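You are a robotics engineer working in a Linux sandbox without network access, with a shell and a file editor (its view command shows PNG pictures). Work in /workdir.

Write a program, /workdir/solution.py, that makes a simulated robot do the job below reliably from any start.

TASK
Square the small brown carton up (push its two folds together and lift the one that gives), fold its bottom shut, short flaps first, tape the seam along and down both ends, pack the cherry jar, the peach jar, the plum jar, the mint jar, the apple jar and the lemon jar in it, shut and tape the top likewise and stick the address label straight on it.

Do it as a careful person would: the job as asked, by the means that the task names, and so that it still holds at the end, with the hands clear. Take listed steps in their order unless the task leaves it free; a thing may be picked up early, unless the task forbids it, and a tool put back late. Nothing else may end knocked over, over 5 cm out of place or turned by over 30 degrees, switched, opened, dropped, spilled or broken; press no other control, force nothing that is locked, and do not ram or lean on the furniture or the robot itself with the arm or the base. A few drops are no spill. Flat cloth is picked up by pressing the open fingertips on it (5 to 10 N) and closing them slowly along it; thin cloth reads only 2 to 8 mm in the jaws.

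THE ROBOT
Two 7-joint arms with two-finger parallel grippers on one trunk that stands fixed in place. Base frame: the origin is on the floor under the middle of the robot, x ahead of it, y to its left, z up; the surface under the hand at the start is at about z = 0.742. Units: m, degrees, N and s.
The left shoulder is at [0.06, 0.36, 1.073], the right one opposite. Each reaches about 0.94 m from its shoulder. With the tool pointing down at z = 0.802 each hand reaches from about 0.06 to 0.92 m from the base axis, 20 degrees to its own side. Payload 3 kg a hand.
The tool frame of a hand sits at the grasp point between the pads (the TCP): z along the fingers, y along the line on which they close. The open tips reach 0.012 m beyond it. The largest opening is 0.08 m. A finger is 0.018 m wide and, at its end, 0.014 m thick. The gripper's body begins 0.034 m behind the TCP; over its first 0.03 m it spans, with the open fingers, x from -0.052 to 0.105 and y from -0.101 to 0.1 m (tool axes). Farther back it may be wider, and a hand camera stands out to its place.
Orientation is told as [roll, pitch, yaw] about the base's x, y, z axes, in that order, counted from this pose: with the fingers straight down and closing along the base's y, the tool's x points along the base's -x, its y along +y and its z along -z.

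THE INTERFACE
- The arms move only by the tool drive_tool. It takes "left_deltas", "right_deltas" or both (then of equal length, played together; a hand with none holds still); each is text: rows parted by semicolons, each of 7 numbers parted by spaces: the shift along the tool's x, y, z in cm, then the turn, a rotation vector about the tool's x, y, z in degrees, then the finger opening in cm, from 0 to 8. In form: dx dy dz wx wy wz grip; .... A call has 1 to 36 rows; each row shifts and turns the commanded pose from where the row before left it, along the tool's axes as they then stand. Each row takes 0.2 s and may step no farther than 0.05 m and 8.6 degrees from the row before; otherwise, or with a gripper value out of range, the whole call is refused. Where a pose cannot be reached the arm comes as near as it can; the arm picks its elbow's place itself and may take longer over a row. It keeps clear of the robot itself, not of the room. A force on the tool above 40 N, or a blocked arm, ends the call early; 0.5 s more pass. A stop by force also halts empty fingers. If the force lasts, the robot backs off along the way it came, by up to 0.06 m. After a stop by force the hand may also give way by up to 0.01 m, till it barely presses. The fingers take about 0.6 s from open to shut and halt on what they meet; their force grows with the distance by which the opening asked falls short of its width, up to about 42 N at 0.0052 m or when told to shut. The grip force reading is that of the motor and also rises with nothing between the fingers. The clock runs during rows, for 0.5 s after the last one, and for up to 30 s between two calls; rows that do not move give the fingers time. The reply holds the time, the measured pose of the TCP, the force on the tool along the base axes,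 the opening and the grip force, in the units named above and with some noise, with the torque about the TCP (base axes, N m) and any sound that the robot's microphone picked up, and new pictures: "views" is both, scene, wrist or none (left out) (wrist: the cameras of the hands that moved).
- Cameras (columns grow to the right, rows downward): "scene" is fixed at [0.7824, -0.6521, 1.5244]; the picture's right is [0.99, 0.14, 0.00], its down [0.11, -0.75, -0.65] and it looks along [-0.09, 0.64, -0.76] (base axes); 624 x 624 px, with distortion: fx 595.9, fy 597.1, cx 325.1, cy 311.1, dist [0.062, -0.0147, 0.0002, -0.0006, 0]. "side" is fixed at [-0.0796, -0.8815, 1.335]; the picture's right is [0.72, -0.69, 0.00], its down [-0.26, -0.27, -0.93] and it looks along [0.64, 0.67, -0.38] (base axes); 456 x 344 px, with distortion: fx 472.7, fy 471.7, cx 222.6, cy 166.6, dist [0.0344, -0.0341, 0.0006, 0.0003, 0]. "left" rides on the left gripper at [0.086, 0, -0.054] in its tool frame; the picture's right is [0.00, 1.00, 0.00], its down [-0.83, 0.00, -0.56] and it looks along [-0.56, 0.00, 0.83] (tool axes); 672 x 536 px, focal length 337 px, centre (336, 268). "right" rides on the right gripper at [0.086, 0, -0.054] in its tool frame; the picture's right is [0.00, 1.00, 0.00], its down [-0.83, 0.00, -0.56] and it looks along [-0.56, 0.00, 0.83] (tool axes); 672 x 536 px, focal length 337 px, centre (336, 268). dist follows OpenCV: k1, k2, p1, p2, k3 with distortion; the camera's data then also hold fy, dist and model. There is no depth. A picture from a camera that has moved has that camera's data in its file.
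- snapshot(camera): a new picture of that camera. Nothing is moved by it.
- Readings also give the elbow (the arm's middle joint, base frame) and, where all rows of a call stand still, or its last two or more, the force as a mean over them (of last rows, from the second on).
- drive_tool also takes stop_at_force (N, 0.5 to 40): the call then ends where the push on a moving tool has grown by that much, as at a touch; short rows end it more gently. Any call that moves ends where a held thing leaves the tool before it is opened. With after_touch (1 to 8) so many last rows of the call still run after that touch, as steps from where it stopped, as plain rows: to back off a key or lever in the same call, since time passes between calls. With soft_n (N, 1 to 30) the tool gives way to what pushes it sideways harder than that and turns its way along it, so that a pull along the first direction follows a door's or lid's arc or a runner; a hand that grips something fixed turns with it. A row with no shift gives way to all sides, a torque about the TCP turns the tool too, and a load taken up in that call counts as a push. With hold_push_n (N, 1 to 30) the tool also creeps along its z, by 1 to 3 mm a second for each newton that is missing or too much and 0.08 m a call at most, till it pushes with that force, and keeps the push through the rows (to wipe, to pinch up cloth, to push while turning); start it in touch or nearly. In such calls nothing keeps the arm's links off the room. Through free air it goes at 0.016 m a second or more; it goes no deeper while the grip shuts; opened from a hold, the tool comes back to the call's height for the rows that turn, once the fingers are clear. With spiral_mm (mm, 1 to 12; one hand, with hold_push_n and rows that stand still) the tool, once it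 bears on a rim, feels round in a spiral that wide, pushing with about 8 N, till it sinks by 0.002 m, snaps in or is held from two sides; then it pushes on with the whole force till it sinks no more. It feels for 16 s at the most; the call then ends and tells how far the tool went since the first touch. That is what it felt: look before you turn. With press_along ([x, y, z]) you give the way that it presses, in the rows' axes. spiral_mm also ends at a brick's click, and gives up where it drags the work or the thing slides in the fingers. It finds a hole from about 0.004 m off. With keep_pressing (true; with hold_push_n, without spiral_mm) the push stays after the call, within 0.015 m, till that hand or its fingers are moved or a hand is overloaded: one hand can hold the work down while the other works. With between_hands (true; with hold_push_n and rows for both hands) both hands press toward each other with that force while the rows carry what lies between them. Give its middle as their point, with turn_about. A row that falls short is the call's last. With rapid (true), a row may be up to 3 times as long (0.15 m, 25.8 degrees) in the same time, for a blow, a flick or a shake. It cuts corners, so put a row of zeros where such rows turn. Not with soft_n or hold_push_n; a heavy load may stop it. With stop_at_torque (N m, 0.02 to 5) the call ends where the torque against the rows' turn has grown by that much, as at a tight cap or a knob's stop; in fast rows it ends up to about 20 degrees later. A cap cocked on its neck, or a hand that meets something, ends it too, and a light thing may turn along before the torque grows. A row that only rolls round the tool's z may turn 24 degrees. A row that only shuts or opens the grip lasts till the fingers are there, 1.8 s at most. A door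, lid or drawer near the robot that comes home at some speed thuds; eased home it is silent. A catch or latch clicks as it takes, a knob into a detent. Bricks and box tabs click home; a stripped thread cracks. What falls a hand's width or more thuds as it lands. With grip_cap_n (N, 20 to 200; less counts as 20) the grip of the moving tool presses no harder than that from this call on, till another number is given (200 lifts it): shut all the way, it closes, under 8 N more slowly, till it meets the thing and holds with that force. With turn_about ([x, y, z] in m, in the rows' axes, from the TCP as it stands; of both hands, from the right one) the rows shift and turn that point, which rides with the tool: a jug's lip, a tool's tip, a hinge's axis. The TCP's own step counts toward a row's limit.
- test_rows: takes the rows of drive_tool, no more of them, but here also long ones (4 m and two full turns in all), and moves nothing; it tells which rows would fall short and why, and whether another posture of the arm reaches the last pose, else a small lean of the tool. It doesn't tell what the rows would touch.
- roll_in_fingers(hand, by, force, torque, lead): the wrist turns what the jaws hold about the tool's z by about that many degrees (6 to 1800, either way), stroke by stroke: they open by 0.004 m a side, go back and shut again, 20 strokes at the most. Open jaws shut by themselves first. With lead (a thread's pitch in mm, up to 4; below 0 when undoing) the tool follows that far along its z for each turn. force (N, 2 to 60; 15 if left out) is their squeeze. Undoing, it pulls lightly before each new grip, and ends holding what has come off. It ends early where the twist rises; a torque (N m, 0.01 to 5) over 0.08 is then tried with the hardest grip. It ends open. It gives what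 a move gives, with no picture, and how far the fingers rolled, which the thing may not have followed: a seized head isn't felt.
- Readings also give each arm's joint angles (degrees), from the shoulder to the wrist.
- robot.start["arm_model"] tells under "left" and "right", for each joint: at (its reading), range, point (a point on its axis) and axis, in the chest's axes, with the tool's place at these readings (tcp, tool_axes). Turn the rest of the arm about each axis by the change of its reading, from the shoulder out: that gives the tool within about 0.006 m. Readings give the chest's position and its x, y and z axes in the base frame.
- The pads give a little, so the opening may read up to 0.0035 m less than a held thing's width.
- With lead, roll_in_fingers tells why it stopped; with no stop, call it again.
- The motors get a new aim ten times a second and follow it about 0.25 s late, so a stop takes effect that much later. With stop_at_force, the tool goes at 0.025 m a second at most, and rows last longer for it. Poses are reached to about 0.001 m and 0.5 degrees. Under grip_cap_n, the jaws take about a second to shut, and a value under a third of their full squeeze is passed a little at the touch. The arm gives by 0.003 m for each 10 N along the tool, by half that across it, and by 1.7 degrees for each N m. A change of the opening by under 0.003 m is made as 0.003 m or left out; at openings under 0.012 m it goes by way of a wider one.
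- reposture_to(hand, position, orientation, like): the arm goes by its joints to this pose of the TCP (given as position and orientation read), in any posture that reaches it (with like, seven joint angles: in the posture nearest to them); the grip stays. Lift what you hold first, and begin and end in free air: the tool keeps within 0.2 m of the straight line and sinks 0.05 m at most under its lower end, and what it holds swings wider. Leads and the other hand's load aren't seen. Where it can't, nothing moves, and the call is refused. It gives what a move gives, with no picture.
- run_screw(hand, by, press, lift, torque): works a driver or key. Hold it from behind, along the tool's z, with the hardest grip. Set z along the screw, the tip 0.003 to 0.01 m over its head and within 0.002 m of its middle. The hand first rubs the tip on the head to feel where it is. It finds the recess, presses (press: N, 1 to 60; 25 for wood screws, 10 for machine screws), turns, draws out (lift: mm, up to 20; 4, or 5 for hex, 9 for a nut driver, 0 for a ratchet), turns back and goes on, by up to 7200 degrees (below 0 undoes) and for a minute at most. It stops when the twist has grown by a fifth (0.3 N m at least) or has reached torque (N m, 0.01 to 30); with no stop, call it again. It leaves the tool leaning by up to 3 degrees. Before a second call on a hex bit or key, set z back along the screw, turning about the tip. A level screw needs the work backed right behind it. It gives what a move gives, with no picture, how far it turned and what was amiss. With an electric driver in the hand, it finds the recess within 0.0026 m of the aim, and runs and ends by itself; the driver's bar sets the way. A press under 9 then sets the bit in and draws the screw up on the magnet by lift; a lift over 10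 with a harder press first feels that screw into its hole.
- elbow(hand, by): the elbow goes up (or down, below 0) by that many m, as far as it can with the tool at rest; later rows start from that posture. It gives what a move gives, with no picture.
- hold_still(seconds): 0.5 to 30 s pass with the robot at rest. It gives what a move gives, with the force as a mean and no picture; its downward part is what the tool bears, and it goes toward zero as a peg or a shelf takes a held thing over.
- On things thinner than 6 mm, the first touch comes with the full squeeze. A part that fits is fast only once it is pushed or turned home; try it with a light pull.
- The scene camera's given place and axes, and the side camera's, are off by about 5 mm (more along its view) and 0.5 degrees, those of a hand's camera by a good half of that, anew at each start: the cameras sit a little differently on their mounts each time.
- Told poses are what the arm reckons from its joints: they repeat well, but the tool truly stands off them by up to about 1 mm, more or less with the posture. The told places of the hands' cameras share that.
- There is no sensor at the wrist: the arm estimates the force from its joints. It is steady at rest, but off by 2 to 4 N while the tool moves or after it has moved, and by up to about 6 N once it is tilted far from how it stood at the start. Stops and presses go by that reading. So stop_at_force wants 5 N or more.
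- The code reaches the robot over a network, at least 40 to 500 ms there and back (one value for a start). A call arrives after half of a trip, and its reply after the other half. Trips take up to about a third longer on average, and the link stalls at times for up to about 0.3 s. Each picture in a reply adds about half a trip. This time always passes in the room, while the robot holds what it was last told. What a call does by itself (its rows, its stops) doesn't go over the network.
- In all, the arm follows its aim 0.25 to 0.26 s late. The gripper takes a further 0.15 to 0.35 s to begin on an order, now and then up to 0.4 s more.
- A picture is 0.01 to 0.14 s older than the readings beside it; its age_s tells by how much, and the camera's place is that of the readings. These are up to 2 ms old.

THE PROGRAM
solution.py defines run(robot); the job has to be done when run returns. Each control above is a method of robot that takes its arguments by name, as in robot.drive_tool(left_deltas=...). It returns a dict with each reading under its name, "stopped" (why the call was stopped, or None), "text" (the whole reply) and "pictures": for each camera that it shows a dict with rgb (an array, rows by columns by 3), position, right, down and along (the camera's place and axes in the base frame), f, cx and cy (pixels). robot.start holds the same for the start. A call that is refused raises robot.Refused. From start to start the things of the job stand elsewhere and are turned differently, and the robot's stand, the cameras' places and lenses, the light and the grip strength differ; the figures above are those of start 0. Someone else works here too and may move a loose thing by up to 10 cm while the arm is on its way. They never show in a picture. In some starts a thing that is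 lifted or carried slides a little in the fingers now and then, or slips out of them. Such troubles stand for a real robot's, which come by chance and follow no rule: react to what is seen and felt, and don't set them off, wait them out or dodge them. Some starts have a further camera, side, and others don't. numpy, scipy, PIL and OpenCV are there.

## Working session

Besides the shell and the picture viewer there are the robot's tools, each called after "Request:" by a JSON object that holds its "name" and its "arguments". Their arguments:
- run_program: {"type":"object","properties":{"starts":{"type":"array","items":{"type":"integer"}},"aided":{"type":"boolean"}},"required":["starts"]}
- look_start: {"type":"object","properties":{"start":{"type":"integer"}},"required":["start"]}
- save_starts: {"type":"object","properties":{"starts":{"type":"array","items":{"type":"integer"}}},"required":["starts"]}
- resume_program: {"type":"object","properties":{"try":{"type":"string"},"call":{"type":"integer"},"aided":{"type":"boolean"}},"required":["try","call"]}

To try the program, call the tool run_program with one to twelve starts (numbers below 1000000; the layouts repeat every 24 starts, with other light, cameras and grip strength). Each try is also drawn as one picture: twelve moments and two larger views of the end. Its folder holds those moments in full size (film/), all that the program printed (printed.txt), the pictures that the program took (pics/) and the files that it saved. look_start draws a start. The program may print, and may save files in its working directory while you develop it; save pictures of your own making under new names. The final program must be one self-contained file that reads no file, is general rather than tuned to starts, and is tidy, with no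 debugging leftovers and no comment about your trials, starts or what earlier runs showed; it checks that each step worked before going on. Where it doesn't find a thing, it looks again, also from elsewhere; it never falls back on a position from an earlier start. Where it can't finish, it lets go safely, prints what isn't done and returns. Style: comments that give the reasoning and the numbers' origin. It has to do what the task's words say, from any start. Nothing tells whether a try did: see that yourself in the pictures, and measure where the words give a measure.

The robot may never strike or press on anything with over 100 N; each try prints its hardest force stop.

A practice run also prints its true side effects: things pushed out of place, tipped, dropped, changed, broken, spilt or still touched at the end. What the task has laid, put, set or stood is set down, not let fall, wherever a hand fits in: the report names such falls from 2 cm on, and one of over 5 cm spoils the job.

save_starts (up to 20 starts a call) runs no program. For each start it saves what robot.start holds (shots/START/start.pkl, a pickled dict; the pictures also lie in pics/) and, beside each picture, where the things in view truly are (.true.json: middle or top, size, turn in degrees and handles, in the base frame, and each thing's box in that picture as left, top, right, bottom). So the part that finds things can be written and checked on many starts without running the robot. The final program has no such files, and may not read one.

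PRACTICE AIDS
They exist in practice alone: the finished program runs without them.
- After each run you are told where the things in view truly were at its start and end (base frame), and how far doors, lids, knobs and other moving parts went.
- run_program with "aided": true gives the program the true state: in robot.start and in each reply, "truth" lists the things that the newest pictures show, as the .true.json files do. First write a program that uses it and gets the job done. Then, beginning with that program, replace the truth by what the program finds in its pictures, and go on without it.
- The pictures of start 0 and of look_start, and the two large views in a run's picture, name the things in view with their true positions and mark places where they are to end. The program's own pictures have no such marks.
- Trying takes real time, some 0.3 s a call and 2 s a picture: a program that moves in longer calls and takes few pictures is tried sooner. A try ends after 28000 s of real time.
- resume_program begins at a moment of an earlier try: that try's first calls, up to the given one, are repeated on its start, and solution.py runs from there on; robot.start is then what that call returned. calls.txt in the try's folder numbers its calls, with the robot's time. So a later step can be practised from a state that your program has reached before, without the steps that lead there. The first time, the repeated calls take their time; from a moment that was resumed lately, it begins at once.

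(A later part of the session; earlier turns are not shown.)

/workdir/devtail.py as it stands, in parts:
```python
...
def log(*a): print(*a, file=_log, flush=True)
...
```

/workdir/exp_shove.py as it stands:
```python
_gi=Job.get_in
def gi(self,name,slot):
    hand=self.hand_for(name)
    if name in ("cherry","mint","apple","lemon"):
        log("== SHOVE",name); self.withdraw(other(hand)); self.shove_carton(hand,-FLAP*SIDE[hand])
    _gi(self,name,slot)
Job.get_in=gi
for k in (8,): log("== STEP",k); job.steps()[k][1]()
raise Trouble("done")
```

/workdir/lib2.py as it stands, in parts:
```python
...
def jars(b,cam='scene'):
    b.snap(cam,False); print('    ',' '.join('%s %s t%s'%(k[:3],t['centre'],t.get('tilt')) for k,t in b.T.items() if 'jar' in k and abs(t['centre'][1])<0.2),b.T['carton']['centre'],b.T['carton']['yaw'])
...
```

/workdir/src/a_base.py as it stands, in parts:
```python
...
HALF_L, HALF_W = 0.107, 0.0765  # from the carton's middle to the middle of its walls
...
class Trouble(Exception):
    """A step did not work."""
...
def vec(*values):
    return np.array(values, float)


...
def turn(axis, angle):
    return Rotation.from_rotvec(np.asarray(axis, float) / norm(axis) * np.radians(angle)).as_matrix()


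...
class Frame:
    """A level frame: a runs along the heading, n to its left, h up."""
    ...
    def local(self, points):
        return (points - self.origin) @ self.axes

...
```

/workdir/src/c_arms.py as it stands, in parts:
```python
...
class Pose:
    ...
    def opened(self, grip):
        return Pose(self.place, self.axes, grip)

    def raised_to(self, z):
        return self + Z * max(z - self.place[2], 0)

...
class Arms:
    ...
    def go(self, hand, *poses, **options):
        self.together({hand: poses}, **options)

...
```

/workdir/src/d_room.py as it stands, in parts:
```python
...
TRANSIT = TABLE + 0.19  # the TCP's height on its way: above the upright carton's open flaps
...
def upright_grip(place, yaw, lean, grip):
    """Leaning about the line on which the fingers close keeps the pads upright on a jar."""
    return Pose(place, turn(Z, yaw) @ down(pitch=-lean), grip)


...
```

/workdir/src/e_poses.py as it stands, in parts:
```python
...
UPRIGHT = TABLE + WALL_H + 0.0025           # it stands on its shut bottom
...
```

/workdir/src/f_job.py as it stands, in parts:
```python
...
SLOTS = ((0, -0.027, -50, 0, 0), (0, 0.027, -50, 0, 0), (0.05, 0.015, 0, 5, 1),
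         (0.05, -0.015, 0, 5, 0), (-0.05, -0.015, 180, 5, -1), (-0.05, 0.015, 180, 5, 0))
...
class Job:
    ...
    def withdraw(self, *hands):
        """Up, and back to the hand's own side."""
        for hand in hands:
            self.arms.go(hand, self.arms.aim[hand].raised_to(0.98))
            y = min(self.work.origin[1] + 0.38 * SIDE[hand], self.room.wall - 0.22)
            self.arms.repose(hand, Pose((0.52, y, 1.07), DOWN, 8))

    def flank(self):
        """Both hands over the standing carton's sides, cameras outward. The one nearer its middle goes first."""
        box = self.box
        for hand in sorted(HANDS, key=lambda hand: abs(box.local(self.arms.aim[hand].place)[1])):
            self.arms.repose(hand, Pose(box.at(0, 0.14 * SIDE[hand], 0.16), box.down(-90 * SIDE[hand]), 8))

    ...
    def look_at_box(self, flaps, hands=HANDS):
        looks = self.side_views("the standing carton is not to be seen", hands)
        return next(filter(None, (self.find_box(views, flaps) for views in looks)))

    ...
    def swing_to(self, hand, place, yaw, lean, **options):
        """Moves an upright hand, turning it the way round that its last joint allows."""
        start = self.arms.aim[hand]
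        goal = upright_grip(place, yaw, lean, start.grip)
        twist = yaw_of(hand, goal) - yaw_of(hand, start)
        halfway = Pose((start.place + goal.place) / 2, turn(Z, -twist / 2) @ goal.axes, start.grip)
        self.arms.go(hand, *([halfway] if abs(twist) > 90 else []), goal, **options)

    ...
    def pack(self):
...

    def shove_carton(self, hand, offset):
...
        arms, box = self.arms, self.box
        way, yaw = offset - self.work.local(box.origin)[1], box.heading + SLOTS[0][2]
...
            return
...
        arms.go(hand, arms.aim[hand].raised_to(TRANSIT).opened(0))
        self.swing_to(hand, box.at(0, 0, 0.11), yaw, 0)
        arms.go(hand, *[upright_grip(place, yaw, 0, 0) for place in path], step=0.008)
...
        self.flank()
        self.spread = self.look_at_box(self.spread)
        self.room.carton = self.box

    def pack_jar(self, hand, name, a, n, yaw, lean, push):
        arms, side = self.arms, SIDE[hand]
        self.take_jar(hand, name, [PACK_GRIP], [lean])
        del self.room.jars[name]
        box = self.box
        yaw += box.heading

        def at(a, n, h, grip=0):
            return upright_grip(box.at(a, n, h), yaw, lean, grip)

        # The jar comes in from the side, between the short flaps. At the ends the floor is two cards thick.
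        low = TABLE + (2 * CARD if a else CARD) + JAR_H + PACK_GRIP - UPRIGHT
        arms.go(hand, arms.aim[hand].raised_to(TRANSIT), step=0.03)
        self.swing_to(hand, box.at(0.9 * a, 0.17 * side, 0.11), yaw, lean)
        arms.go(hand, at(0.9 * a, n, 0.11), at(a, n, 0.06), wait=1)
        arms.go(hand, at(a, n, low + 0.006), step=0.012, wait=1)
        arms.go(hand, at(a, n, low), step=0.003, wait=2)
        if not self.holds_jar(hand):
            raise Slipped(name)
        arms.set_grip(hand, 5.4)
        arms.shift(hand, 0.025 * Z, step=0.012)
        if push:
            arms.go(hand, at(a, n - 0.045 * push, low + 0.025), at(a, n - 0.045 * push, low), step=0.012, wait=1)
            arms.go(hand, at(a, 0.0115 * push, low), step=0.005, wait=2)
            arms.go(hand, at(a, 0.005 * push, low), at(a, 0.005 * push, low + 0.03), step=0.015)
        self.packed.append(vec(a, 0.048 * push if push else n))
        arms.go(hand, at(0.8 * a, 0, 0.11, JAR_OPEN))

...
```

Request:
{"name": "run_program", "arguments": {"starts": [133], "aided": true}}

```text
start 133: the program ran to its end; ended at 924 s after 507 calls; force stops 0; side effects: none; picture: runs/094_start133/film.png
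truly, at the start (base frame, m): small brown carton middle [0.701, 0.035, 0.744], turned -79.0 degrees; cherry jar middle [0.632, 0.224, 0.77], turned 98.0 degrees; small brown carton inside top [0.663, 0.028, 0.82], turned -79.0 degrees; peach jar middle [0.735, 0.199, 0.77], turned -99.0 degrees; plum jar middle [0.849, 0.211, 0.77], turned -92.0 degrees; mint jar middle [0.652, -0.319, 0.77], turned 21.0 degrees; apple jar middle [0.614, -0.41, 0.77], turned -122.0 degrees; lemon jar middle [0.577, -0.25, 0.77], turned -69.0 degrees; address label middle [0.846, -0.38, 0.817], turned -102.0 degrees; small brown carton left bottom flap middle [0.617, 0.049, 0.75], turned to 0.0 degrees (shut 90.0, open 0.0); small brown carton left wall middle [0.696, 0.065, 0.75], turned to 2.0 degrees (shut 90.0, open 0.0); small brown carton front bottom flap middle [0.619, 0.019, 0.744], turned to 0.0 degrees (shut 90.0, open 0.0); small brown carton left top flap middle [0.774, 0.08, 0.75], turned to 0.0 degrees (shut 90.0, open 0.0); small brown carton front top flap middle [0.784, 0.051, 0.744], turned to 0.0 degrees (shut 90.0, open 0.0); small brown carton right bottom flap middle [0.658, -0.157, 0.746], turned to -0.0 degrees (shut 90.0, open 0.0); small brown carton back bottom flap middle [0.648, -0.128, 0.753], turned to 0.0 degrees (shut 90.0, open 0.0)
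truly, at the end (base frame, m): small brown carton middle [0.638, -0.042, 0.789], turned -160.0 degrees; small brown carton inside top [0.611, 0.03, 0.75], turned -160.0 degrees; peach jar middle [0.6, 0.053, 0.773], turned -115.0 degrees; plum jar middle [0.639, 0.093, 0.777], turned 32.0 degrees; mint jar middle [0.662, 0.032, 0.777], turned 38.0 degrees; apple jar middle [0.578, -0.036, 0.777], turned 77.0 degrees; lemon jar middle [0.557, 0.026, 0.777], turned 97.0 degrees; address label middle [0.625, -0.002, 0.837], turned -70.0 degrees; small brown carton back top flap middle [0.597, 0.066, 0.835], turned to 90.2 degrees (shut 90.0, open 0.0); small brown carton back wall middle [0.584, 0.102, 0.789], turned to 90.5 degrees (shut 90.0, open 0.0); small brown carton left top flap middle [0.675, 0.053, 0.831], turned to 89.9 degrees (shut 90.0, open 0.0); small brown carton right top flap middle [0.546, 0.006, 0.831], turned to 89.9 degrees (shut 90.0, open 0.0); small brown carton front top flap middle [0.625, -0.006, 0.835], turned to 90.2 degrees (shut 90.0, open 0.0); small brown carton back bottom flap middle [0.597, 0.066, 0.744], turned to 90.0 degrees (shut 90.0, open 0.0); small brown carton left wall middle [0.711, 0.067, 0.789], turned to 89.5 degrees (shut 90.0, open 0.0); small brown carton right wall middle [0.511, -0.007, 0.789], turned to 89.5 degrees (shut 90.0, open 0.0)
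truly, parts that move: small brown carton left bottom flap turns from 90 (shut) to 0 (open) degrees: 0 at the start, 0 to 108.6 on the way, 89.7 at the end; small brown carton left wall turns from 90 (shut) to 0 (open) degrees: 2 at the start, 2 to 135 on the way, 89.5 at the end; small brown carton front bottom flap turns from 90 (shut) to 0 (open) degrees: 0 at the start, -147.8 to 90.3 on the way, 90 at the end; small brown carton left top flap turns from 90 (shut) to 0 (open) degrees: 0 at the start, -1.3 to 103.3 on the way, 89.9 at the end; small brown carton front top flap turns from 90 (shut) to 0 (open) degrees: 0 at the start, -148.3 to 90.3 on the way, 90.2 at the end; small brown carton right bottom flap turns from 90 (shut) to 0 (open) degrees: -0 at the start, -0 to 108.8 on the way, 89.7 at the end; small brown carton back bottom flap turns from 90 (shut) to 0 (open) degrees: 0 at the start, -149.4 to 90.3 on the way, 90 at the end; small brown carton right wall turns from 90 (shut) to 0 (open) degrees: 2 at the start, 2 to 135 on the way, 89.5 at the end
```

```bash
cd /workdir; grep -cE "shove_carton" runs/094_start133/log.txt; grep -E "JARS che|take_jar.*heard|set_down" runs/094_start133/log.txt | cut -c1-90 | tail -8; python3 - <<'E'
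s=open('src/f_job.py').read()
a=s.index('    def shove_carton(self'); b=s.index('    def pack_jar(self')
s=s[:a]+'''    def shove_carton(self, hand, offset):
        """Draws the open carton sideways by the inside of a long wall, till it stands that far left of its place."""
        arms, box = self.arms, self.box
        way, yaw = offset - self.work.local(box.origin)[1], box.heading + SLOTS[0][2]
        if abs(way) < 0.025:
            return
        # In line with its balance point it does not turn. It weighs about as much as half a jar.
        a = sum(a for a, _ in self.packed) / (len(self.packed) + 0.5)
        wall = box.at(a, 0, -0.005) + np.sign(way) * box.axes @ vec(-0.006, HALF_W - 0.019, 0)  # the fingers' corner
        shift = way * self.work.left
        path = box.at(0, 0, -0.005), wall, wall + shift, box.at(0, 0, 0.01) + shift, box.at(0, 0, 0.11) + shift
        arms.go(hand, arms.aim[hand].raised_to(TRANSIT).opened(0))
        self.swing_to(hand, box.at(0, 0, 0.11), yaw, 0)
        arms.go(hand, *[upright_grip(place, yaw, 0, 0) for place in path], step=0.008)
        self.box = Frame(*(box.origin + shift)[:2], box.heading, box.origin[2])
        self.flank()
        self.spread = self.look_at_box(self.spread)
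        self.room.carton = self.box

'''+s[b:]
open('src/f_job.py','w').write(s)
E
sed -i 's/("peach","mint","lemon")/("cherry","mint","apple","lemon")/' exp_shove.py; awk 'length>120' src/*.py; EXP=exp_shove.py ./mk 7 083_start116:8 083_start109:8
```

```text
0
41 set_down:1283  |l 0.589,0.315,0.789 lag -0.0,0.1,-0.6 F -1,-1,-0 g63.8/0 q-4,27,8,130,-
42 set_down:1284  |l 0.589,0.315,0.789 lag -0.0,0.2,-0.6 F -1,-1,-0 g63.8/0 q-4,27,8,130,-
51 set_down:1278  |l 0.849,0.212,0.880 lag 0.5,-0.1,-0.4 F 1,-1,-2 g45.8/24 q-0,58,16,60,-
53 set_down:1281  |l 0.589,0.384,0.799 lag 0.4,-0.6,-0.5 F 0,-1,-1 g45.8/24 q19,26,-19,136
54 set_down:1282  |l 0.589,0.385,0.791 lag 0.3,-0.1,0.7 F 0,0,2 g45.8/24 q18,28,-19,135,-3
55 set_down:1283  |l 0.590,0.384,0.789 lag 0.6,-0.2,-0.5 F -0,-0,0 g63.8/0 q18,28,-19,135,
56 set_down:1284  |l 0.590,0.384,0.789 lag 0.6,-0.2,-0.5 F -0,-0,0 g63.8/0 q18,28,-19,135,
  JARS che -0.3,0.0 pea 0.1,1.3
('083_start116', 8) resume call 259
('083_start109', 8) resume call 253
```

Request:
{"name": "resume_program", "arguments": {"try": "083_start109", "call": 253, "aided": true}}

```text
start 109: the program ran to its end; ended at 865 s after 209 calls; force stops 0; side effects: none; picture: runs/095_start109/film.png
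truly, at the start (base frame, m): small brown carton middle [0.701, 0.035, 0.744], turned -79.0 degrees; cherry jar middle [0.632, 0.224, 0.77], turned 98.0 degrees; small brown carton inside top [0.663, 0.028, 0.82], turned -79.0 degrees; peach jar middle [0.735, 0.199, 0.77], turned -99.0 degrees; plum jar middle [0.849, 0.211, 0.77], turned -92.0 degrees; mint jar middle [0.652, -0.319, 0.77], turned 21.0 degrees; apple jar middle [0.614, -0.41, 0.77], turned -122.0 degrees; lemon jar middle [0.577, -0.25, 0.77], turned -69.0 degrees; address label middle [0.846, -0.38, 0.817], turned -102.0 degrees; small brown carton left bottom flap middle [0.617, 0.049, 0.75], turned to 0.0 degrees (shut 90.0, open 0.0); small brown carton left wall middle [0.696, 0.065, 0.75], turned to 2.0 degrees (shut 90.0, open 0.0); small brown carton front bottom flap middle [0.619, 0.019, 0.744], turned to 0.0 degrees (shut 90.0, open 0.0); small brown carton left top flap middle [0.774, 0.08, 0.75], turned to 0.0 degrees (shut 90.0, open 0.0); small brown carton back bottom flap middle [0.648, -0.128, 0.753], turned to 0.0 degrees (shut 90.0, open 0.0); small brown carton front top flap middle [0.784, 0.051, 0.744], turned to 0.0 degrees (shut 90.0, open 0.0); red tape gun middle [0.849, 0.326, 0.771], turned -1.0 degrees
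truly, at the end (base frame, m): small brown carton middle [0.643, -0.046, 0.789], turned -162.0 degrees; cherry jar middle [0.626, 0.001, 0.774], turned 108.0 degrees; small brown carton inside top [0.619, 0.027, 0.75], turned -162.0 degrees; peach jar middle [0.607, 0.053, 0.774], turned -117.0 degrees; plum jar middle [0.648, 0.09, 0.777], turned 29.0 degrees; mint jar middle [0.672, 0.029, 0.777], turned 34.0 degrees; apple jar middle [0.584, -0.035, 0.777], turned 74.0 degrees; lemon jar middle [0.568, 0.028, 0.777], turned 119.0 degrees; address label middle [0.846, -0.38, 0.817], turned -102.0 degrees; small brown carton front top flap middle [0.654, -0.082, 0.84], turned to -82.1 degrees (shut 90.0, open 0.0); small brown carton back top flap middle [0.584, 0.137, 0.84], turned to -82.4 degrees (shut 90.0, open 0.0); small brown carton back wall middle [0.596, 0.101, 0.789], turned to 90.0 degrees (shut 90.0, open 0.0); small brown carton right top flap middle [0.518, -0.005, 0.869], turned to 0.8 degrees (shut 90.0, open 0.0); small brown carton left top flap middle [0.722, 0.06, 0.869], turned to -1.4 degrees (shut 90.0, open 0.0); small brown carton right wall middle [0.517, -0.005, 0.789], turned to 90.0 degrees (shut 90.0, open 0.0); small brown carton back bottom flap middle [0.608, 0.064, 0.744], turned to 90.0 degrees (shut 90.0, open 0.0)
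truly, parts that move: small brown carton left bottom flap turns from 90 (shut) to 0 (open) degrees: 0 at the start, 0 to 89.9 on the way, 89.7 at the end; small brown carton left wall turns from 90 (shut) to 0 (open) degrees: 2 at the start, 2 to 90 on the way, 90 at the end; small brown carton front bottom flap turns from 90 (shut) to 0 (open) degrees: 0 at the start, 0 to 90.2 on the way, 90 at the end; small brown carton left top flap turns from 90 (shut) to 0 (open) degrees: 0 at the start, -1.4 to 0 on the way, -1.4 at the end; small brown carton back bottom flap turns from 90 (shut) to 0 (open) degrees: 0 at the start, 0 to 90.2 on the way, 90 at the end; small brown carton front top flap turns from 90 (shut) to 0 (open) degrees: 0 at the start, -83.7 to 0 on the way, -82.1 at the end; small brown carton back top flap turns from 90 (shut) to 0 (open) degrees: -82.6 at the start, -83.6 to -82.1 on the way, -82.4 at the end; small brown carton back wall turns from 90 (shut) to 0 (open) degrees: 90 at the start, 90 to 90 on the way, 90 at the end
```

```bash
cd /workdir && grep -E "SHOVE|STEP|TROUBLE|TRUTH|STOP" runs/095_start109/log.txt | cut -c1-60
```

```text
== STEP 8
== SHOVE cherry
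      TRUTH box 0.6370 -0.0470 0.7890 psi 20.3 age 0 ctn [0.
      TRUTH box 0.6135 0.0160 0.7890 psi 19.7 age 4 ctn [0.6
== SHOVE mint
      TRUTH box 0.5850 0.0870 0.7890 psi 17.4 age 1 ctn [0.6
      TRUTH box 0.6150 0.0250 0.7890 psi 13.5 age 5 ctn [0.6
== SHOVE apple
      TRUTH box 0.5965 0.0885 0.7890 psi 17.1 age 5 ctn [0.6
      TRUTH box 0.6175 0.0270 0.7890 psi 17.3 age 0 ctn [0.6
== SHOVE lemon
      TRUTH box 0.5955 0.0895 0.7890 psi 18.3 age 1 ctn [0.6
      TRUTH box 0.6190 0.0275 0.7890 psi 17.7 age 4 ctn [0.6
      TRUTH box 0.6190 0.0275 0.7890 psi 17.7 age 10 ctn [0.
== TROUBLE done ['<module>:9']
    TRUTH box 0.6190 0.0275 0.7890 psi 17.7 age 11 ctn [0.64
```

```bash
cd /workdir && cat > exp_shove2.py <<'E'
job.room.carton=job.box; job.withdraw("right")
n=job.box.local(job.room.jars["cherry"])[1]; log("== N",n)
job.shove_carton("left",n-0.112)
job.work=Frame(*job.box.pose,UPRIGHT); job.room.jars["cherry"]=job.room.jars["cherry"]+0.09*job.box.left
log("== STEP"); job.pack()
raise Trouble("done")
E
EXP=exp_shove2.py ./mk 7 083_start116:8 083_start109:8
```

```text
('083_start116', 8) resume call 259
('083_start109', 8) resume call 253
```

Request:
{"name": "resume_program", "arguments": {"try": "083_start109", "call": 253, "aided": true}}

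```text
start 109: the program ran to its end; ended at 619 s after 37 calls; force stops 0; side effects: none; picture: runs/096_start109/film.png
truly, at the start (base frame, m): small brown carton middle [0.701, 0.035, 0.744], turned -79.0 degrees; cherry jar middle [0.632, 0.224, 0.77], turned 98.0 degrees; small brown carton inside top [0.663, 0.028, 0.82], turned -79.0 degrees; peach jar middle [0.735, 0.199, 0.77], turned -99.0 degrees; plum jar middle [0.849, 0.211, 0.77], turned -92.0 degrees; mint jar middle [0.652, -0.319, 0.77], turned 21.0 degrees; apple jar middle [0.614, -0.41, 0.77], turned -122.0 degrees; lemon jar middle [0.577, -0.25, 0.77], turned -69.0 degrees; address label middle [0.846, -0.38, 0.817], turned -102.0 degrees; small brown carton left bottom flap middle [0.617, 0.049, 0.75], turned to 0.0 degrees (shut 90.0, open 0.0); small brown carton left wall middle [0.696, 0.065, 0.75], turned to 2.0 degrees (shut 90.0, open 0.0); small brown carton front bottom flap middle [0.619, 0.019, 0.744], turned to 0.0 degrees (shut 90.0, open 0.0); small brown carton left top flap middle [0.774, 0.08, 0.75], turned to 0.0 degrees (shut 90.0, open 0.0); small brown carton back bottom flap middle [0.648, -0.128, 0.753], turned to 0.0 degrees (shut 90.0, open 0.0); small brown carton front top flap middle [0.784, 0.051, 0.744], turned to 0.0 degrees (shut 90.0, open 0.0); red tape gun middle [0.849, 0.326, 0.771], turned -1.0 degrees
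truly, at the end (base frame, m): small brown carton middle [0.624, -0.027, 0.789], turned -162.0 degrees; cherry jar middle [0.589, 0.242, 0.77], turned 98.0 degrees; small brown carton inside top [0.601, 0.046, 0.75], turned -162.0 degrees; peach jar middle [0.589, 0.313, 0.77], turned -128.0 degrees; plum jar middle [0.589, 0.381, 0.77], turned 18.0 degrees; mint jar middle [0.652, -0.319, 0.77], turned 21.0 degrees; apple jar middle [0.614, -0.41, 0.77], turned -122.0 degrees; lemon jar middle [0.577, -0.25, 0.77], turned -69.0 degrees; address label middle [0.846, -0.38, 0.817], turned -102.0 degrees; small brown carton back top flap middle [0.566, 0.156, 0.841], turned to -81.7 degrees (shut 90.0, open 0.0); small brown carton right top flap middle [0.499, 0.014, 0.869], turned to 0.8 degrees (shut 90.0, open 0.0); small brown carton back wall middle [0.577, 0.12, 0.789], turned to 90.0 degrees (shut 90.0, open 0.0); small brown carton left top flap middle [0.703, 0.079, 0.869], turned to -1.3 degrees (shut 90.0, open 0.0); small brown carton right wall middle [0.499, 0.014, 0.789], turned to 90.0 degrees (shut 90.0, open 0.0); small brown carton back bottom flap middle [0.589, 0.083, 0.744], turned to 90.2 degrees (shut 90.0, open 0.0); small brown carton left wall middle [0.702, 0.079, 0.789], turned to 90.0 degrees (shut 90.0, open 0.0)
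truly, parts that move: small brown carton left bottom flap turns from 90 (shut) to 0 (open) degrees: 0 at the start, 0 to 89.9 on the way, 89.8 at the end; small brown carton left wall turns from 90 (shut) to 0 (open) degrees: 2 at the start, 2 to 90 on the way, 90 at the end; small brown carton front bottom flap turns from 90 (shut) to 0 (open) degrees: 0 at the start, 0 to 90.2 on the way, 90.2 at the end; small brown carton left top flap turns from 90 (shut) to 0 (open) degrees: 0 at the start, -1.3 to 0 on the way, -1.3 at the end; small brown carton back bottom flap turns from 90 (shut) to 0 (open) degrees: 0 at the start, 0 to 90.2 on the way, 90.2 at the end; small brown carton front top flap turns from 90 (shut) to 0 (open) degrees: 0 at the start, -82.2 to 0 on the way, -81.3 at the end; small brown carton back top flap turns from 90 (shut) to 0 (open) degrees: -82.6 at the start, -82.6 to -81.7 on the way, -81.7 at the end; small brown carton back wall turns from 90 (shut) to 0 (open) degrees: 90 at the start, 90 to 90 on the way, 90 at the end
```

```bash
cd /workdir && grep -E "==|TROUBLE|TRUTH|STOP|JARS|set_down:128[03]" runs/096_start109/log.txt | cut -c1-90 | head -50
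```

```text
== N 0.21783894114976324
      TRUTH box 0.5785 0.1145 0.7890 psi 18.3 age 5 ctn [0.602, 0.041, 0.789] y-162.0 t90 
== STEP
      TRUTH box 0.6005 0.0465 0.7890 psi 17.8 age 5 ctn [0.624, -0.027, 0.789] y-162.0 t90
== TROUBLE the cherry jar does not get into the carton ['<module>:5', 'pack:1694', 'get_in
    TRUTH box 0.6005 0.0465 0.7890 psi 17.8 age 0 ctn [0.624, -0.027, 0.789] y-162.0 t90 l
```

```bash
cd /workdir && sed -i 's/+0.09\*job.box.left/+0.075*job.box.left+0.065*job.box.along/' exp_shove2.py && EXP=exp_shove2.py ./mk 7 083_start116:8 083_start109:8
```

```text
('083_start116', 8) resume call 259
('083_start109', 8) resume call 253
```

Request:
{"name": "resume_program", "arguments": {"try": "083_start109", "call": 253, "aided": true}}

```text
start 109: the program ran to its end; ended at 859 s after 251 calls; force stops 0; side effects: none; picture: runs/097_start109/film.png
truly, at the start (base frame, m): small brown carton middle [0.701, 0.035, 0.744], turned -79.0 degrees; cherry jar middle [0.632, 0.224, 0.77], turned 98.0 degrees; small brown carton inside top [0.663, 0.028, 0.82], turned -79.0 degrees; peach jar middle [0.735, 0.199, 0.77], turned -99.0 degrees; plum jar middle [0.849, 0.211, 0.77], turned -92.0 degrees; mint jar middle [0.652, -0.319, 0.77], turned 21.0 degrees; apple jar middle [0.614, -0.41, 0.77], turned -122.0 degrees; lemon jar middle [0.577, -0.25, 0.77], turned -69.0 degrees; address label middle [0.846, -0.38, 0.817], turned -102.0 degrees; small brown carton left bottom flap middle [0.617, 0.049, 0.75], turned to 0.0 degrees (shut 90.0, open 0.0); small brown carton left wall middle [0.696, 0.065, 0.75], turned to 2.0 degrees (shut 90.0, open 0.0); small brown carton front bottom flap middle [0.619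, 0.019, 0.744], turned to 0.0 degrees (shut 90.0, open 0.0); small brown carton left top flap middle [0.774, 0.08, 0.75], turned to 0.0 degrees (shut 90.0, open 0.0); small brown carton back bottom flap middle [0.648, -0.128, 0.753], turned to 0.0 degrees (shut 90.0, open 0.0); small brown carton front top flap middle [0.784, 0.051, 0.744], turned to 0.0 degrees (shut 90.0, open 0.0); red tape gun middle [0.849, 0.326, 0.771], turned -1.0 degrees
truly, at the end (base frame, m): small brown carton middle [0.598, 0.037, 0.789], turned -164.0 degrees; cherry jar middle [0.582, 0.086, 0.774], turned -13.0 degrees; small brown carton inside top [0.577, 0.111, 0.75], turned -164.0 degrees; peach jar middle [0.569, 0.138, 0.774], turned 120.0 degrees; plum jar middle [0.612, 0.172, 0.777], turned 27.0 degrees; mint jar middle [0.63, 0.11, 0.777], turned 70.0 degrees; apple jar middle [0.541, 0.05, 0.777], turned 72.0 degrees; lemon jar middle [0.525, 0.112, 0.777], turned 115.0 degrees; address label middle [0.846, -0.38, 0.817], turned -102.0 degrees; small brown carton back top flap middle [0.545, 0.221, 0.84], turned to -82.5 degrees (shut 90.0, open 0.0); small brown carton front top flap middle [0.608, 0.001, 0.84], turned to -82.1 degrees (shut 90.0, open 0.0); small brown carton back wall middle [0.556, 0.185, 0.789], turned to 90.0 degrees (shut 90.0, open 0.0); small brown carton right top flap middle [0.475, 0.081, 0.869], turned to 0.8 degrees (shut 90.0, open 0.0); small brown carton left top flap middle [0.68, 0.141, 0.869], turned to -1.3 degrees (shut 90.0, open 0.0); small brown carton left wall middle [0.679, 0.14, 0.789], turned to 90.0 degrees (shut 90.0, open 0.0); small brown carton back bottom flap middle [0.566, 0.148, 0.744], turned to 90.1 degrees (shut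 90.0, open 0.0)
truly, parts that move: small brown carton left bottom flap turns from 90 (shut) to 0 (open) degrees: 0 at the start, 0 to 89.9 on the way, 89.8 at the end; small brown carton left wall turns from 90 (shut) to 0 (open) degrees: 2 at the start, 2 to 90 on the way, 90 at the end; small brown carton front bottom flap turns from 90 (shut) to 0 (open) degrees: 0 at the start, 0 to 90.2 on the way, 90.1 at the end; small brown carton left top flap turns from 90 (shut) to 0 (open) degrees: 0 at the start, -1.3 to 0 on the way, -1.3 at the end; small brown carton back bottom flap turns from 90 (shut) to 0 (open) degrees: 0 at the start, 0 to 90.2 on the way, 90.1 at the end; small brown carton front top flap turns from 90 (shut) to 0 (open) degrees: 0 at the start, -85 to 0 on the way, -82.1 at the end; small brown carton back top flap turns from 90 (shut) to 0 (open) degrees: -82.6 at the start, -85 to -81.8 on the way, -82.5 at the end; small brown carton back wall turns from 90 (shut) to 0 (open) degrees: 90 at the start, 90 to 90 on the way, 90 at the end
```

```bash
cd /workdir && grep -E "==|TROUBLE|TRUTH|STOP|JARS|set_down:128[03]" runs/097_start109/log.txt | cut -c1-70 | head -40
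```

```text
== N 0.21783894114976324
      TRUTH box 0.5785 0.1145 0.7890 psi 18.3 age 5 ctn [0.602, 0.041,
== STEP
      TRUTH box 0.6005 0.0460 0.7890 psi 18.5 age 3 ctn [0.625, -0.027
  JARS plu 0.6,0.6 pea 0.2,0.8 che 0.6,0.8
  JARS pea -1.2,-0.0
  JARS pea -0.7,-0.1 che -0.5,0.6
  JARS pea -1.2,-0.2
  JARS pea -1.0,-0.1 che -0.8,0.3
  JARS pea -1.1,-0.2
  JARS pea -0.9,0.1 che -0.5,0.7
  JARS pea -1.0,0.1
  JARS pea -1.2,0.1 che -0.8,0.8
326 set_down:1283  |l 0.639,0.263,0.790 lag 0.4,0.4,-0.2 F -0,-0,-1 g6
  JARS che -0.9,1.1
      TRUTH box 0.5765 0.1105 0.7890 psi 16.1 age 5 ctn [0.598, 0.037,
  JARS plu -0.8,0.2
  JARS plu -0.6,-0.3 pea -1.0,-0.0
  JARS plu -0.9,-0.3
  JARS pea -1.1,0.1 plu -0.6,-0.4
  JARS plu -0.7,-0.0
  JARS pea -1.2,0.3 plu -1.0,-0.1
  JARS plu -0.8,-0.5
  JARS plu -0.8,-0.3 pea -1.1,0.2
  JARS pea -1.4,0.4 plu -1.0,-0.0
400 set_down:1283  |l 0.629,0.323,0.789 lag -0.1,0.4,-0.8 F -0,0,-1 g6
  JARS
  JARS pea -0.1,1.0 plu -0.4,0.1
  JARS pea -0.4,2.0
  JARS plu 0.6,0.5
  JARS min -0.4,-0.1
  JARS lem -0.5,-0.5 min -0.1,-0.2
  JARS app -0.5,-0.4
  JARS lem -0.4,-1.0
      TRUTH box 0.5765 0.1105 0.7890 psi 16.1 age 5 ctn [0.598, 0.037,
== TROUBLE done ['<module>:6']
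    TRUTH box 0.5765 0.1105 0.7890 psi 16.1 age 6 ctn [0.598, 0.037, 0
```

```bash
cd /workdir; ls; wc -l src/*.py; awk 'length>120' src/*.py | head; cat mk
```

```text
C
D
L
__pycache__
crop.py
devtail.py
ed.py
exp.py
exp_fall.py
exp_fall2.py
exp_shove.py
exp_shove2.py
fake.py
final_085.py
final_089.py
fk
kin.py
lg
lib0.py
lib1.py
lib2.py
log.txt
mk
mont.py
mv.py
pics
plan.py
pre.py
rp
runs
shots
sim.py
solution.py
src
src_083
start0
su.py
t1.py
t2.py
tr.py
v
vdev.py
vt.py
   107 src/a_base.py
   383 src/b_see.py
   198 src/c_arms.py
   114 src/d_room.py
   141 src/e_poses.py
   942 src/f_job.py
  1885 total
#!/usr/bin/env python3
"""mk final | mk LAST [folder:step ...]   env: TRACE, LETGO, EXP=file"""
import sys,glob,pickle,os
src=''.join(open(f).read() for f in sorted(glob.glob('/workdir/src/*.py')))
if sys.argv[1]!='final':
    res=[(a.split(':')[0],int(a.split(':')[1])) for a in sys.argv[2:]]; E=os.environ
    src+=open('/workdir/devtail.py').read()+f'\nLAST={int(sys.argv[1])}\nRESUME={res}\nLET_GO={bool(E.get("LETGO"))}\nTRACE={E.get("TRACE","")!r}\nEXP={open(E["EXP"]).read() if "EXP" in E else ""!r}\n'
    for r in res: print(r,'resume call',pickle.load(open('/workdir/runs/%s/ck%d.pkl'%r,'rb'))['n'])
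compile(src,'solution.py','exec'); open('/workdir/solution.py','w').write(src)
```

```bash
cd /workdir; grep -n "^def \|^class \|^    def " src/*.py
```

```text
src/a_base.py:33:class Trouble(Exception):
src/a_base.py:37:class Slipped(Trouble):
src/a_base.py:41:class Jolted(Trouble):
src/a_base.py:45:class Cramped(Trouble):
src/a_base.py:49:def other(hand):
src/a_base.py:53:def vec(*values):
src/a_base.py:57:def sin(angle):
src/a_base.py:61:def cos(angle):
src/a_base.py:65:def norm(v):
src/a_base.py:69:def turn(axis, angle):
src/a_base.py:76:def down(yaw=0.0, roll=0.0, pitch=0.0):
src/a_base.py:81:def box_corners(xs, ys, zs):
src/a_base.py:85:class Frame:
src/a_base.py:88:    def __init__(self, x, y, heading, z):
src/a_base.py:93:    def at(self, a, n, h=0.0):
src/a_base.py:96:    def world(self, points):
src/a_base.py:99:    def local(self, points):
src/a_base.py:102:    def down(self, yaw=0.0, roll=0.0, pitch=0.0):
src/a_base.py:106:    def pose(self):
src/b_see.py:5:class View:
src/b_see.py:8:    def __init__(self, hand, picture, hiding, mount):
src/b_see.py:22:    def remount(self, mount):
src/b_see.py:27:    def pixels(self, points):
src/b_see.py:31:    def cast(self, pixel, z):
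src/b_see.py:35:    def colours(self, points):
src/b_see.py:41:def level_grid(middle, reach, z, step):
src/b_see.py:46:def circle(radius, count):
src/b_see.py:53:def cardness(rgb):
src/b_see.py:58:def redness(rgb):
src/b_see.py:62:def greyness(rgb):
src/b_see.py:67:def whiteness(rgb):
src/b_see.py:74:def edge(start, end, count=20):
src/b_see.py:82:def search_outline(views, outline, feature, z, middle, reach, headings, step=0.003):
src/b_see.py:104:def fit_outline(views, shape, feature, z, guess, spread):
src/b_see.py:110:    def placed(values):
src/b_see.py:150:def ring_depth(view, middles, radius=LID_RING):
src/b_see.py:156:def find_lids(view, middle, reach, z):
src/b_see.py:162:    def shifted(offset):
src/b_see.py:194:def gather_lids(views, middle, reach, z=TABLE + JAR_H):
src/b_see.py:208:def lid_place(group):
src/b_see.py:214:def jam_green(group):
src/b_see.py:223:def name_jars(groups, names, places=None):
src/b_see.py:237:def find_fallen_jar(views, name, middle, reach):
src/b_see.py:257:def fit_mounts(groups):
src/b_see.py:261:    def cost(values):
src/b_see.py:280:def lying_outline(angle=2.0):
src/b_see.py:293:def top_outline(left=90.0, right=90.0, skew=0.0):
src/b_see.py:306:def rim_outline(lean=0.0, skew=0.0):
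src/b_see.py:319:def gun_outline(half_width):
src/b_see.py:327:def hub_rim(picture):
src/b_see.py:336:def tape_contrast(views, box, places):
src/b_see.py:345:def label_outline():
src/b_see.py:354:def leaflet_outline():
src/b_see.py:359:def table_edges(views, middle):
src/b_see.py:377:def locate(views, shape, feature, z, near, reach, swing, extra=(), extra_spread=()):
src/c_arms.py:9:class Pose:
src/c_arms.py:12:    def __init__(self, place, axes, grip):
src/c_arms.py:15:    def __add__(self, shift):
src/c_arms.py:18:    def __sub__(self, shift):
src/c_arms.py:21:    def opened(self, grip):
src/c_arms.py:24:    def raised_to(self, z):
src/c_arms.py:27:    def turned(self, rotation, pivot):
src/c_arms.py:30:    def world(self, points):
src/c_arms.py:34:def point_at(place, point, axes, grip):
src/c_arms.py:39:def touching(place, normal, axes, grip):
src/c_arms.py:48:def hand_parts(grip):
src/c_arms.py:62:def spare_reach(hand, pose):
src/c_arms.py:68:def bearing(hand, place):
src/c_arms.py:73:def yaw_of(hand, pose):
src/c_arms.py:79:class Arms:
src/c_arms.py:82:    def __init__(self, robot):
src/c_arms.py:88:    def reading(self, hand):
src/c_arms.py:92:    def opening(self, hand):
src/c_arms.py:95:    def lag(self, hand, point=np.zeros(3)):
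src/c_arms.py:99:    def note(self, reply, hands, expected_stop=False):
src/c_arms.py:108:    def go(self, hand, *poses, **options):
src/c_arms.py:111:    def both(self, poses_of, **options):
src/c_arms.py:114:    def together(self, ways, step=0.04, swing=8.0, wait=0, **options):
src/c_arms.py:138:    def row(start, goal):
src/c_arms.py:143:    def shift(self, hand, by, **options):
src/c_arms.py:146:    def creep(self, hand, *poses, **options):
src/c_arms.py:155:    def press(self, hand, direction, lag, point=np.zeros(3)):
src/c_arms.py:169:    def set_grip(self, hand, grip, **options):
src/c_arms.py:172:    def repose(self, hand, pose, like=None):
src/c_arms.py:182:    def view(self, hand, picture):
src/c_arms.py:194:    def picture(self, hand):
src/c_arms.py:197:    def look(self, *hands):
src/d_room.py:13:def outside(points, frame, *ranges):
src/d_room.py:20:def upright_grip(place, yaw, lean, grip):
src/d_room.py:25:class Room:
src/d_room.py:28:    def __init__(self):
src/d_room.py:34:    def roofs(self):
src/d_room.py:39:    def clearance(self, points, but=(), floor=-1.0):
src/d_room.py:54:    def room_for(self, pose, but=(), floor=-1.0):
src/d_room.py:57:    def in_carton(self, place):
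src/d_room.py:60:    def room_on_way(self, name, lid, pose, way_out):
src/d_room.py:70:    def jar_grip(self, hand, name, lid, heights, leans, slide=0.0, twists=TWISTS):
src/d_room.py:93:    def any_grip(self, hand, name, heights, leans):
src/d_room.py:99:    def notice_jars(self, views, middle, reach, ignore=lambda place: False):
src/e_poses.py:12:def squeeze_poses(flat, angle, push, heights):
src/e_poses.py:29:def shear_pose(box, hand, angle, offset, lean, reach=PINCH):
src/e_poses.py:39:def flap_way(outward, angle):
src/e_poses.py:44:def on_flap(crease, outward, angle, distance, axes, grip, face=1):
src/e_poses.py:49:def splay_pose(box, hand, angle):
src/e_poses.py:56:def crease_pose(box, skew, hand, angle):
src/e_poses.py:69:def fold_pose(box, hand, angle):
src/e_poses.py:80:def rim_pose(box, a, n, lean):
src/e_poses.py:86:def clamp_pose(hand, middle, heading, roll, push):
src/e_poses.py:101:class GunHold:
src/e_poses.py:104:    def __init__(self, rim=None):
src/e_poses.py:110:    def axes(self):
src/e_poses.py:115:    def roller(self):
src/e_poses.py:119:    def pose(self, box, a, h, pitch, n=0.0):
src/e_poses.py:127:def gun_pose(gun):
src/e_poses.py:136:def label_pose(tip, heading, slant, grip):
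src/f_job.py:17:class Job:
src/f_job.py:18:    def __init__(self, robot):
src/f_job.py:28:    def withdraw(self, *hands):
src/f_job.py:35:    def flank(self):
src/f_job.py:43:    def survey(self):
src/f_job.py:61:    def read_room(self, views, middle):
src/f_job.py:80:    def choose_work_place(self):
src/f_job.py:96:    def find_lying(self, views, angles, spread):
src/f_job.py:105:    def look_at_lying(self, angles, spread):
src/f_job.py:122:    def find_box(self, views, flaps):
src/f_job.py:132:    def side_views(self, failure, hands=HANDS, lift=0.0):
src/f_job.py:141:    def look_at_box(self, flaps, hands=HANDS):
src/f_job.py:145:    def look_at_open_box(self, lean):
src/f_job.py:157:    def hand_for(self, name):
src/f_job.py:160:    def keep_out(self):
src/f_job.py:173:    def in_the_way(self, lid, margin=0.006):
src/f_job.py:176:    def packable(self, hand, name, lid):
src/f_job.py:179:    def must_move(self, name):
src/f_job.py:187:    def clear_the_table(self):
src/f_job.py:198:    def carry(self, name, errand, *details):
src/f_job.py:214:    def look_below(self, hand, name):
src/f_job.py:232:    def stand_up(self, hand, name, fallen):
src/f_job.py:256:    def free_spot(self, hand, name, lean, height, at_need):
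src/f_job.py:275:    def swing_to(self, hand, place, yaw, lean, **options):
src/f_job.py:283:    def take_jar(self, hand, name, heights, leans):
src/f_job.py:315:    def holds_jar(self, hand):
src/f_job.py:318:    def is_packed(self, place):
src/f_job.py:321:    def set_aside(self, hand, name):
src/f_job.py:326:    def set_down(self, hand, name, lean, height, lean_after):
src/f_job.py:346:    def square_up(self):
src/f_job.py:366:    def open_by_folds(self, heights):
src/f_job.py:393:    def stand_bottom_up(self):
src/f_job.py:452:    def pinch_flap(self, hand):
src/f_job.py:459:    def splay(self, lean):
src/f_job.py:471:    def fold_shut(self, deepest):
src/f_job.py:510:    def fold_long_flap(self, hand, rest, press):
src/f_job.py:520:    def find_gun(self, views, share):
src/f_job.py:529:    def grip_gun(self):
src/f_job.py:551:    def over_gun(self):
src/f_job.py:555:    def carry_gun(self, errand):
src/f_job.py:574:    def bring_gun(self):
src/f_job.py:582:    def put_gun_back(self):
src/f_job.py:594:    def roll(self, *path, **options):
src/f_job.py:598:    def pin_carton(self):
src/f_job.py:604:    def roll_on_wall(self, a, heights, pitch, force):
src/f_job.py:632:    def lay_strip(self, force):
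src/f_job.py:667:    def taped(self):
src/f_job.py:685:    def tape(self):
src/f_job.py:699:    def turn_over(self):
src/f_job.py:747:    def pack(self):
src/f_job.py:763:    def get_in(self, name, slot):
src/f_job.py:775:    def shove_carton(self, hand, offset):
src/f_job.py:794:    def pack_jar(self, hand, name, a, n, yaw, lean, push):
src/f_job.py:824:    def take_label(self):
src/f_job.py:847:    def lay_label(self, slant):
src/f_job.py:863:    def dab_label(self):
src/f_job.py:877:    def stick_label(self):
src/f_job.py:898:    def steps(self):
src/f_job.py:912:    def let_go(self):
src/f_job.py:932:def run(robot):
```

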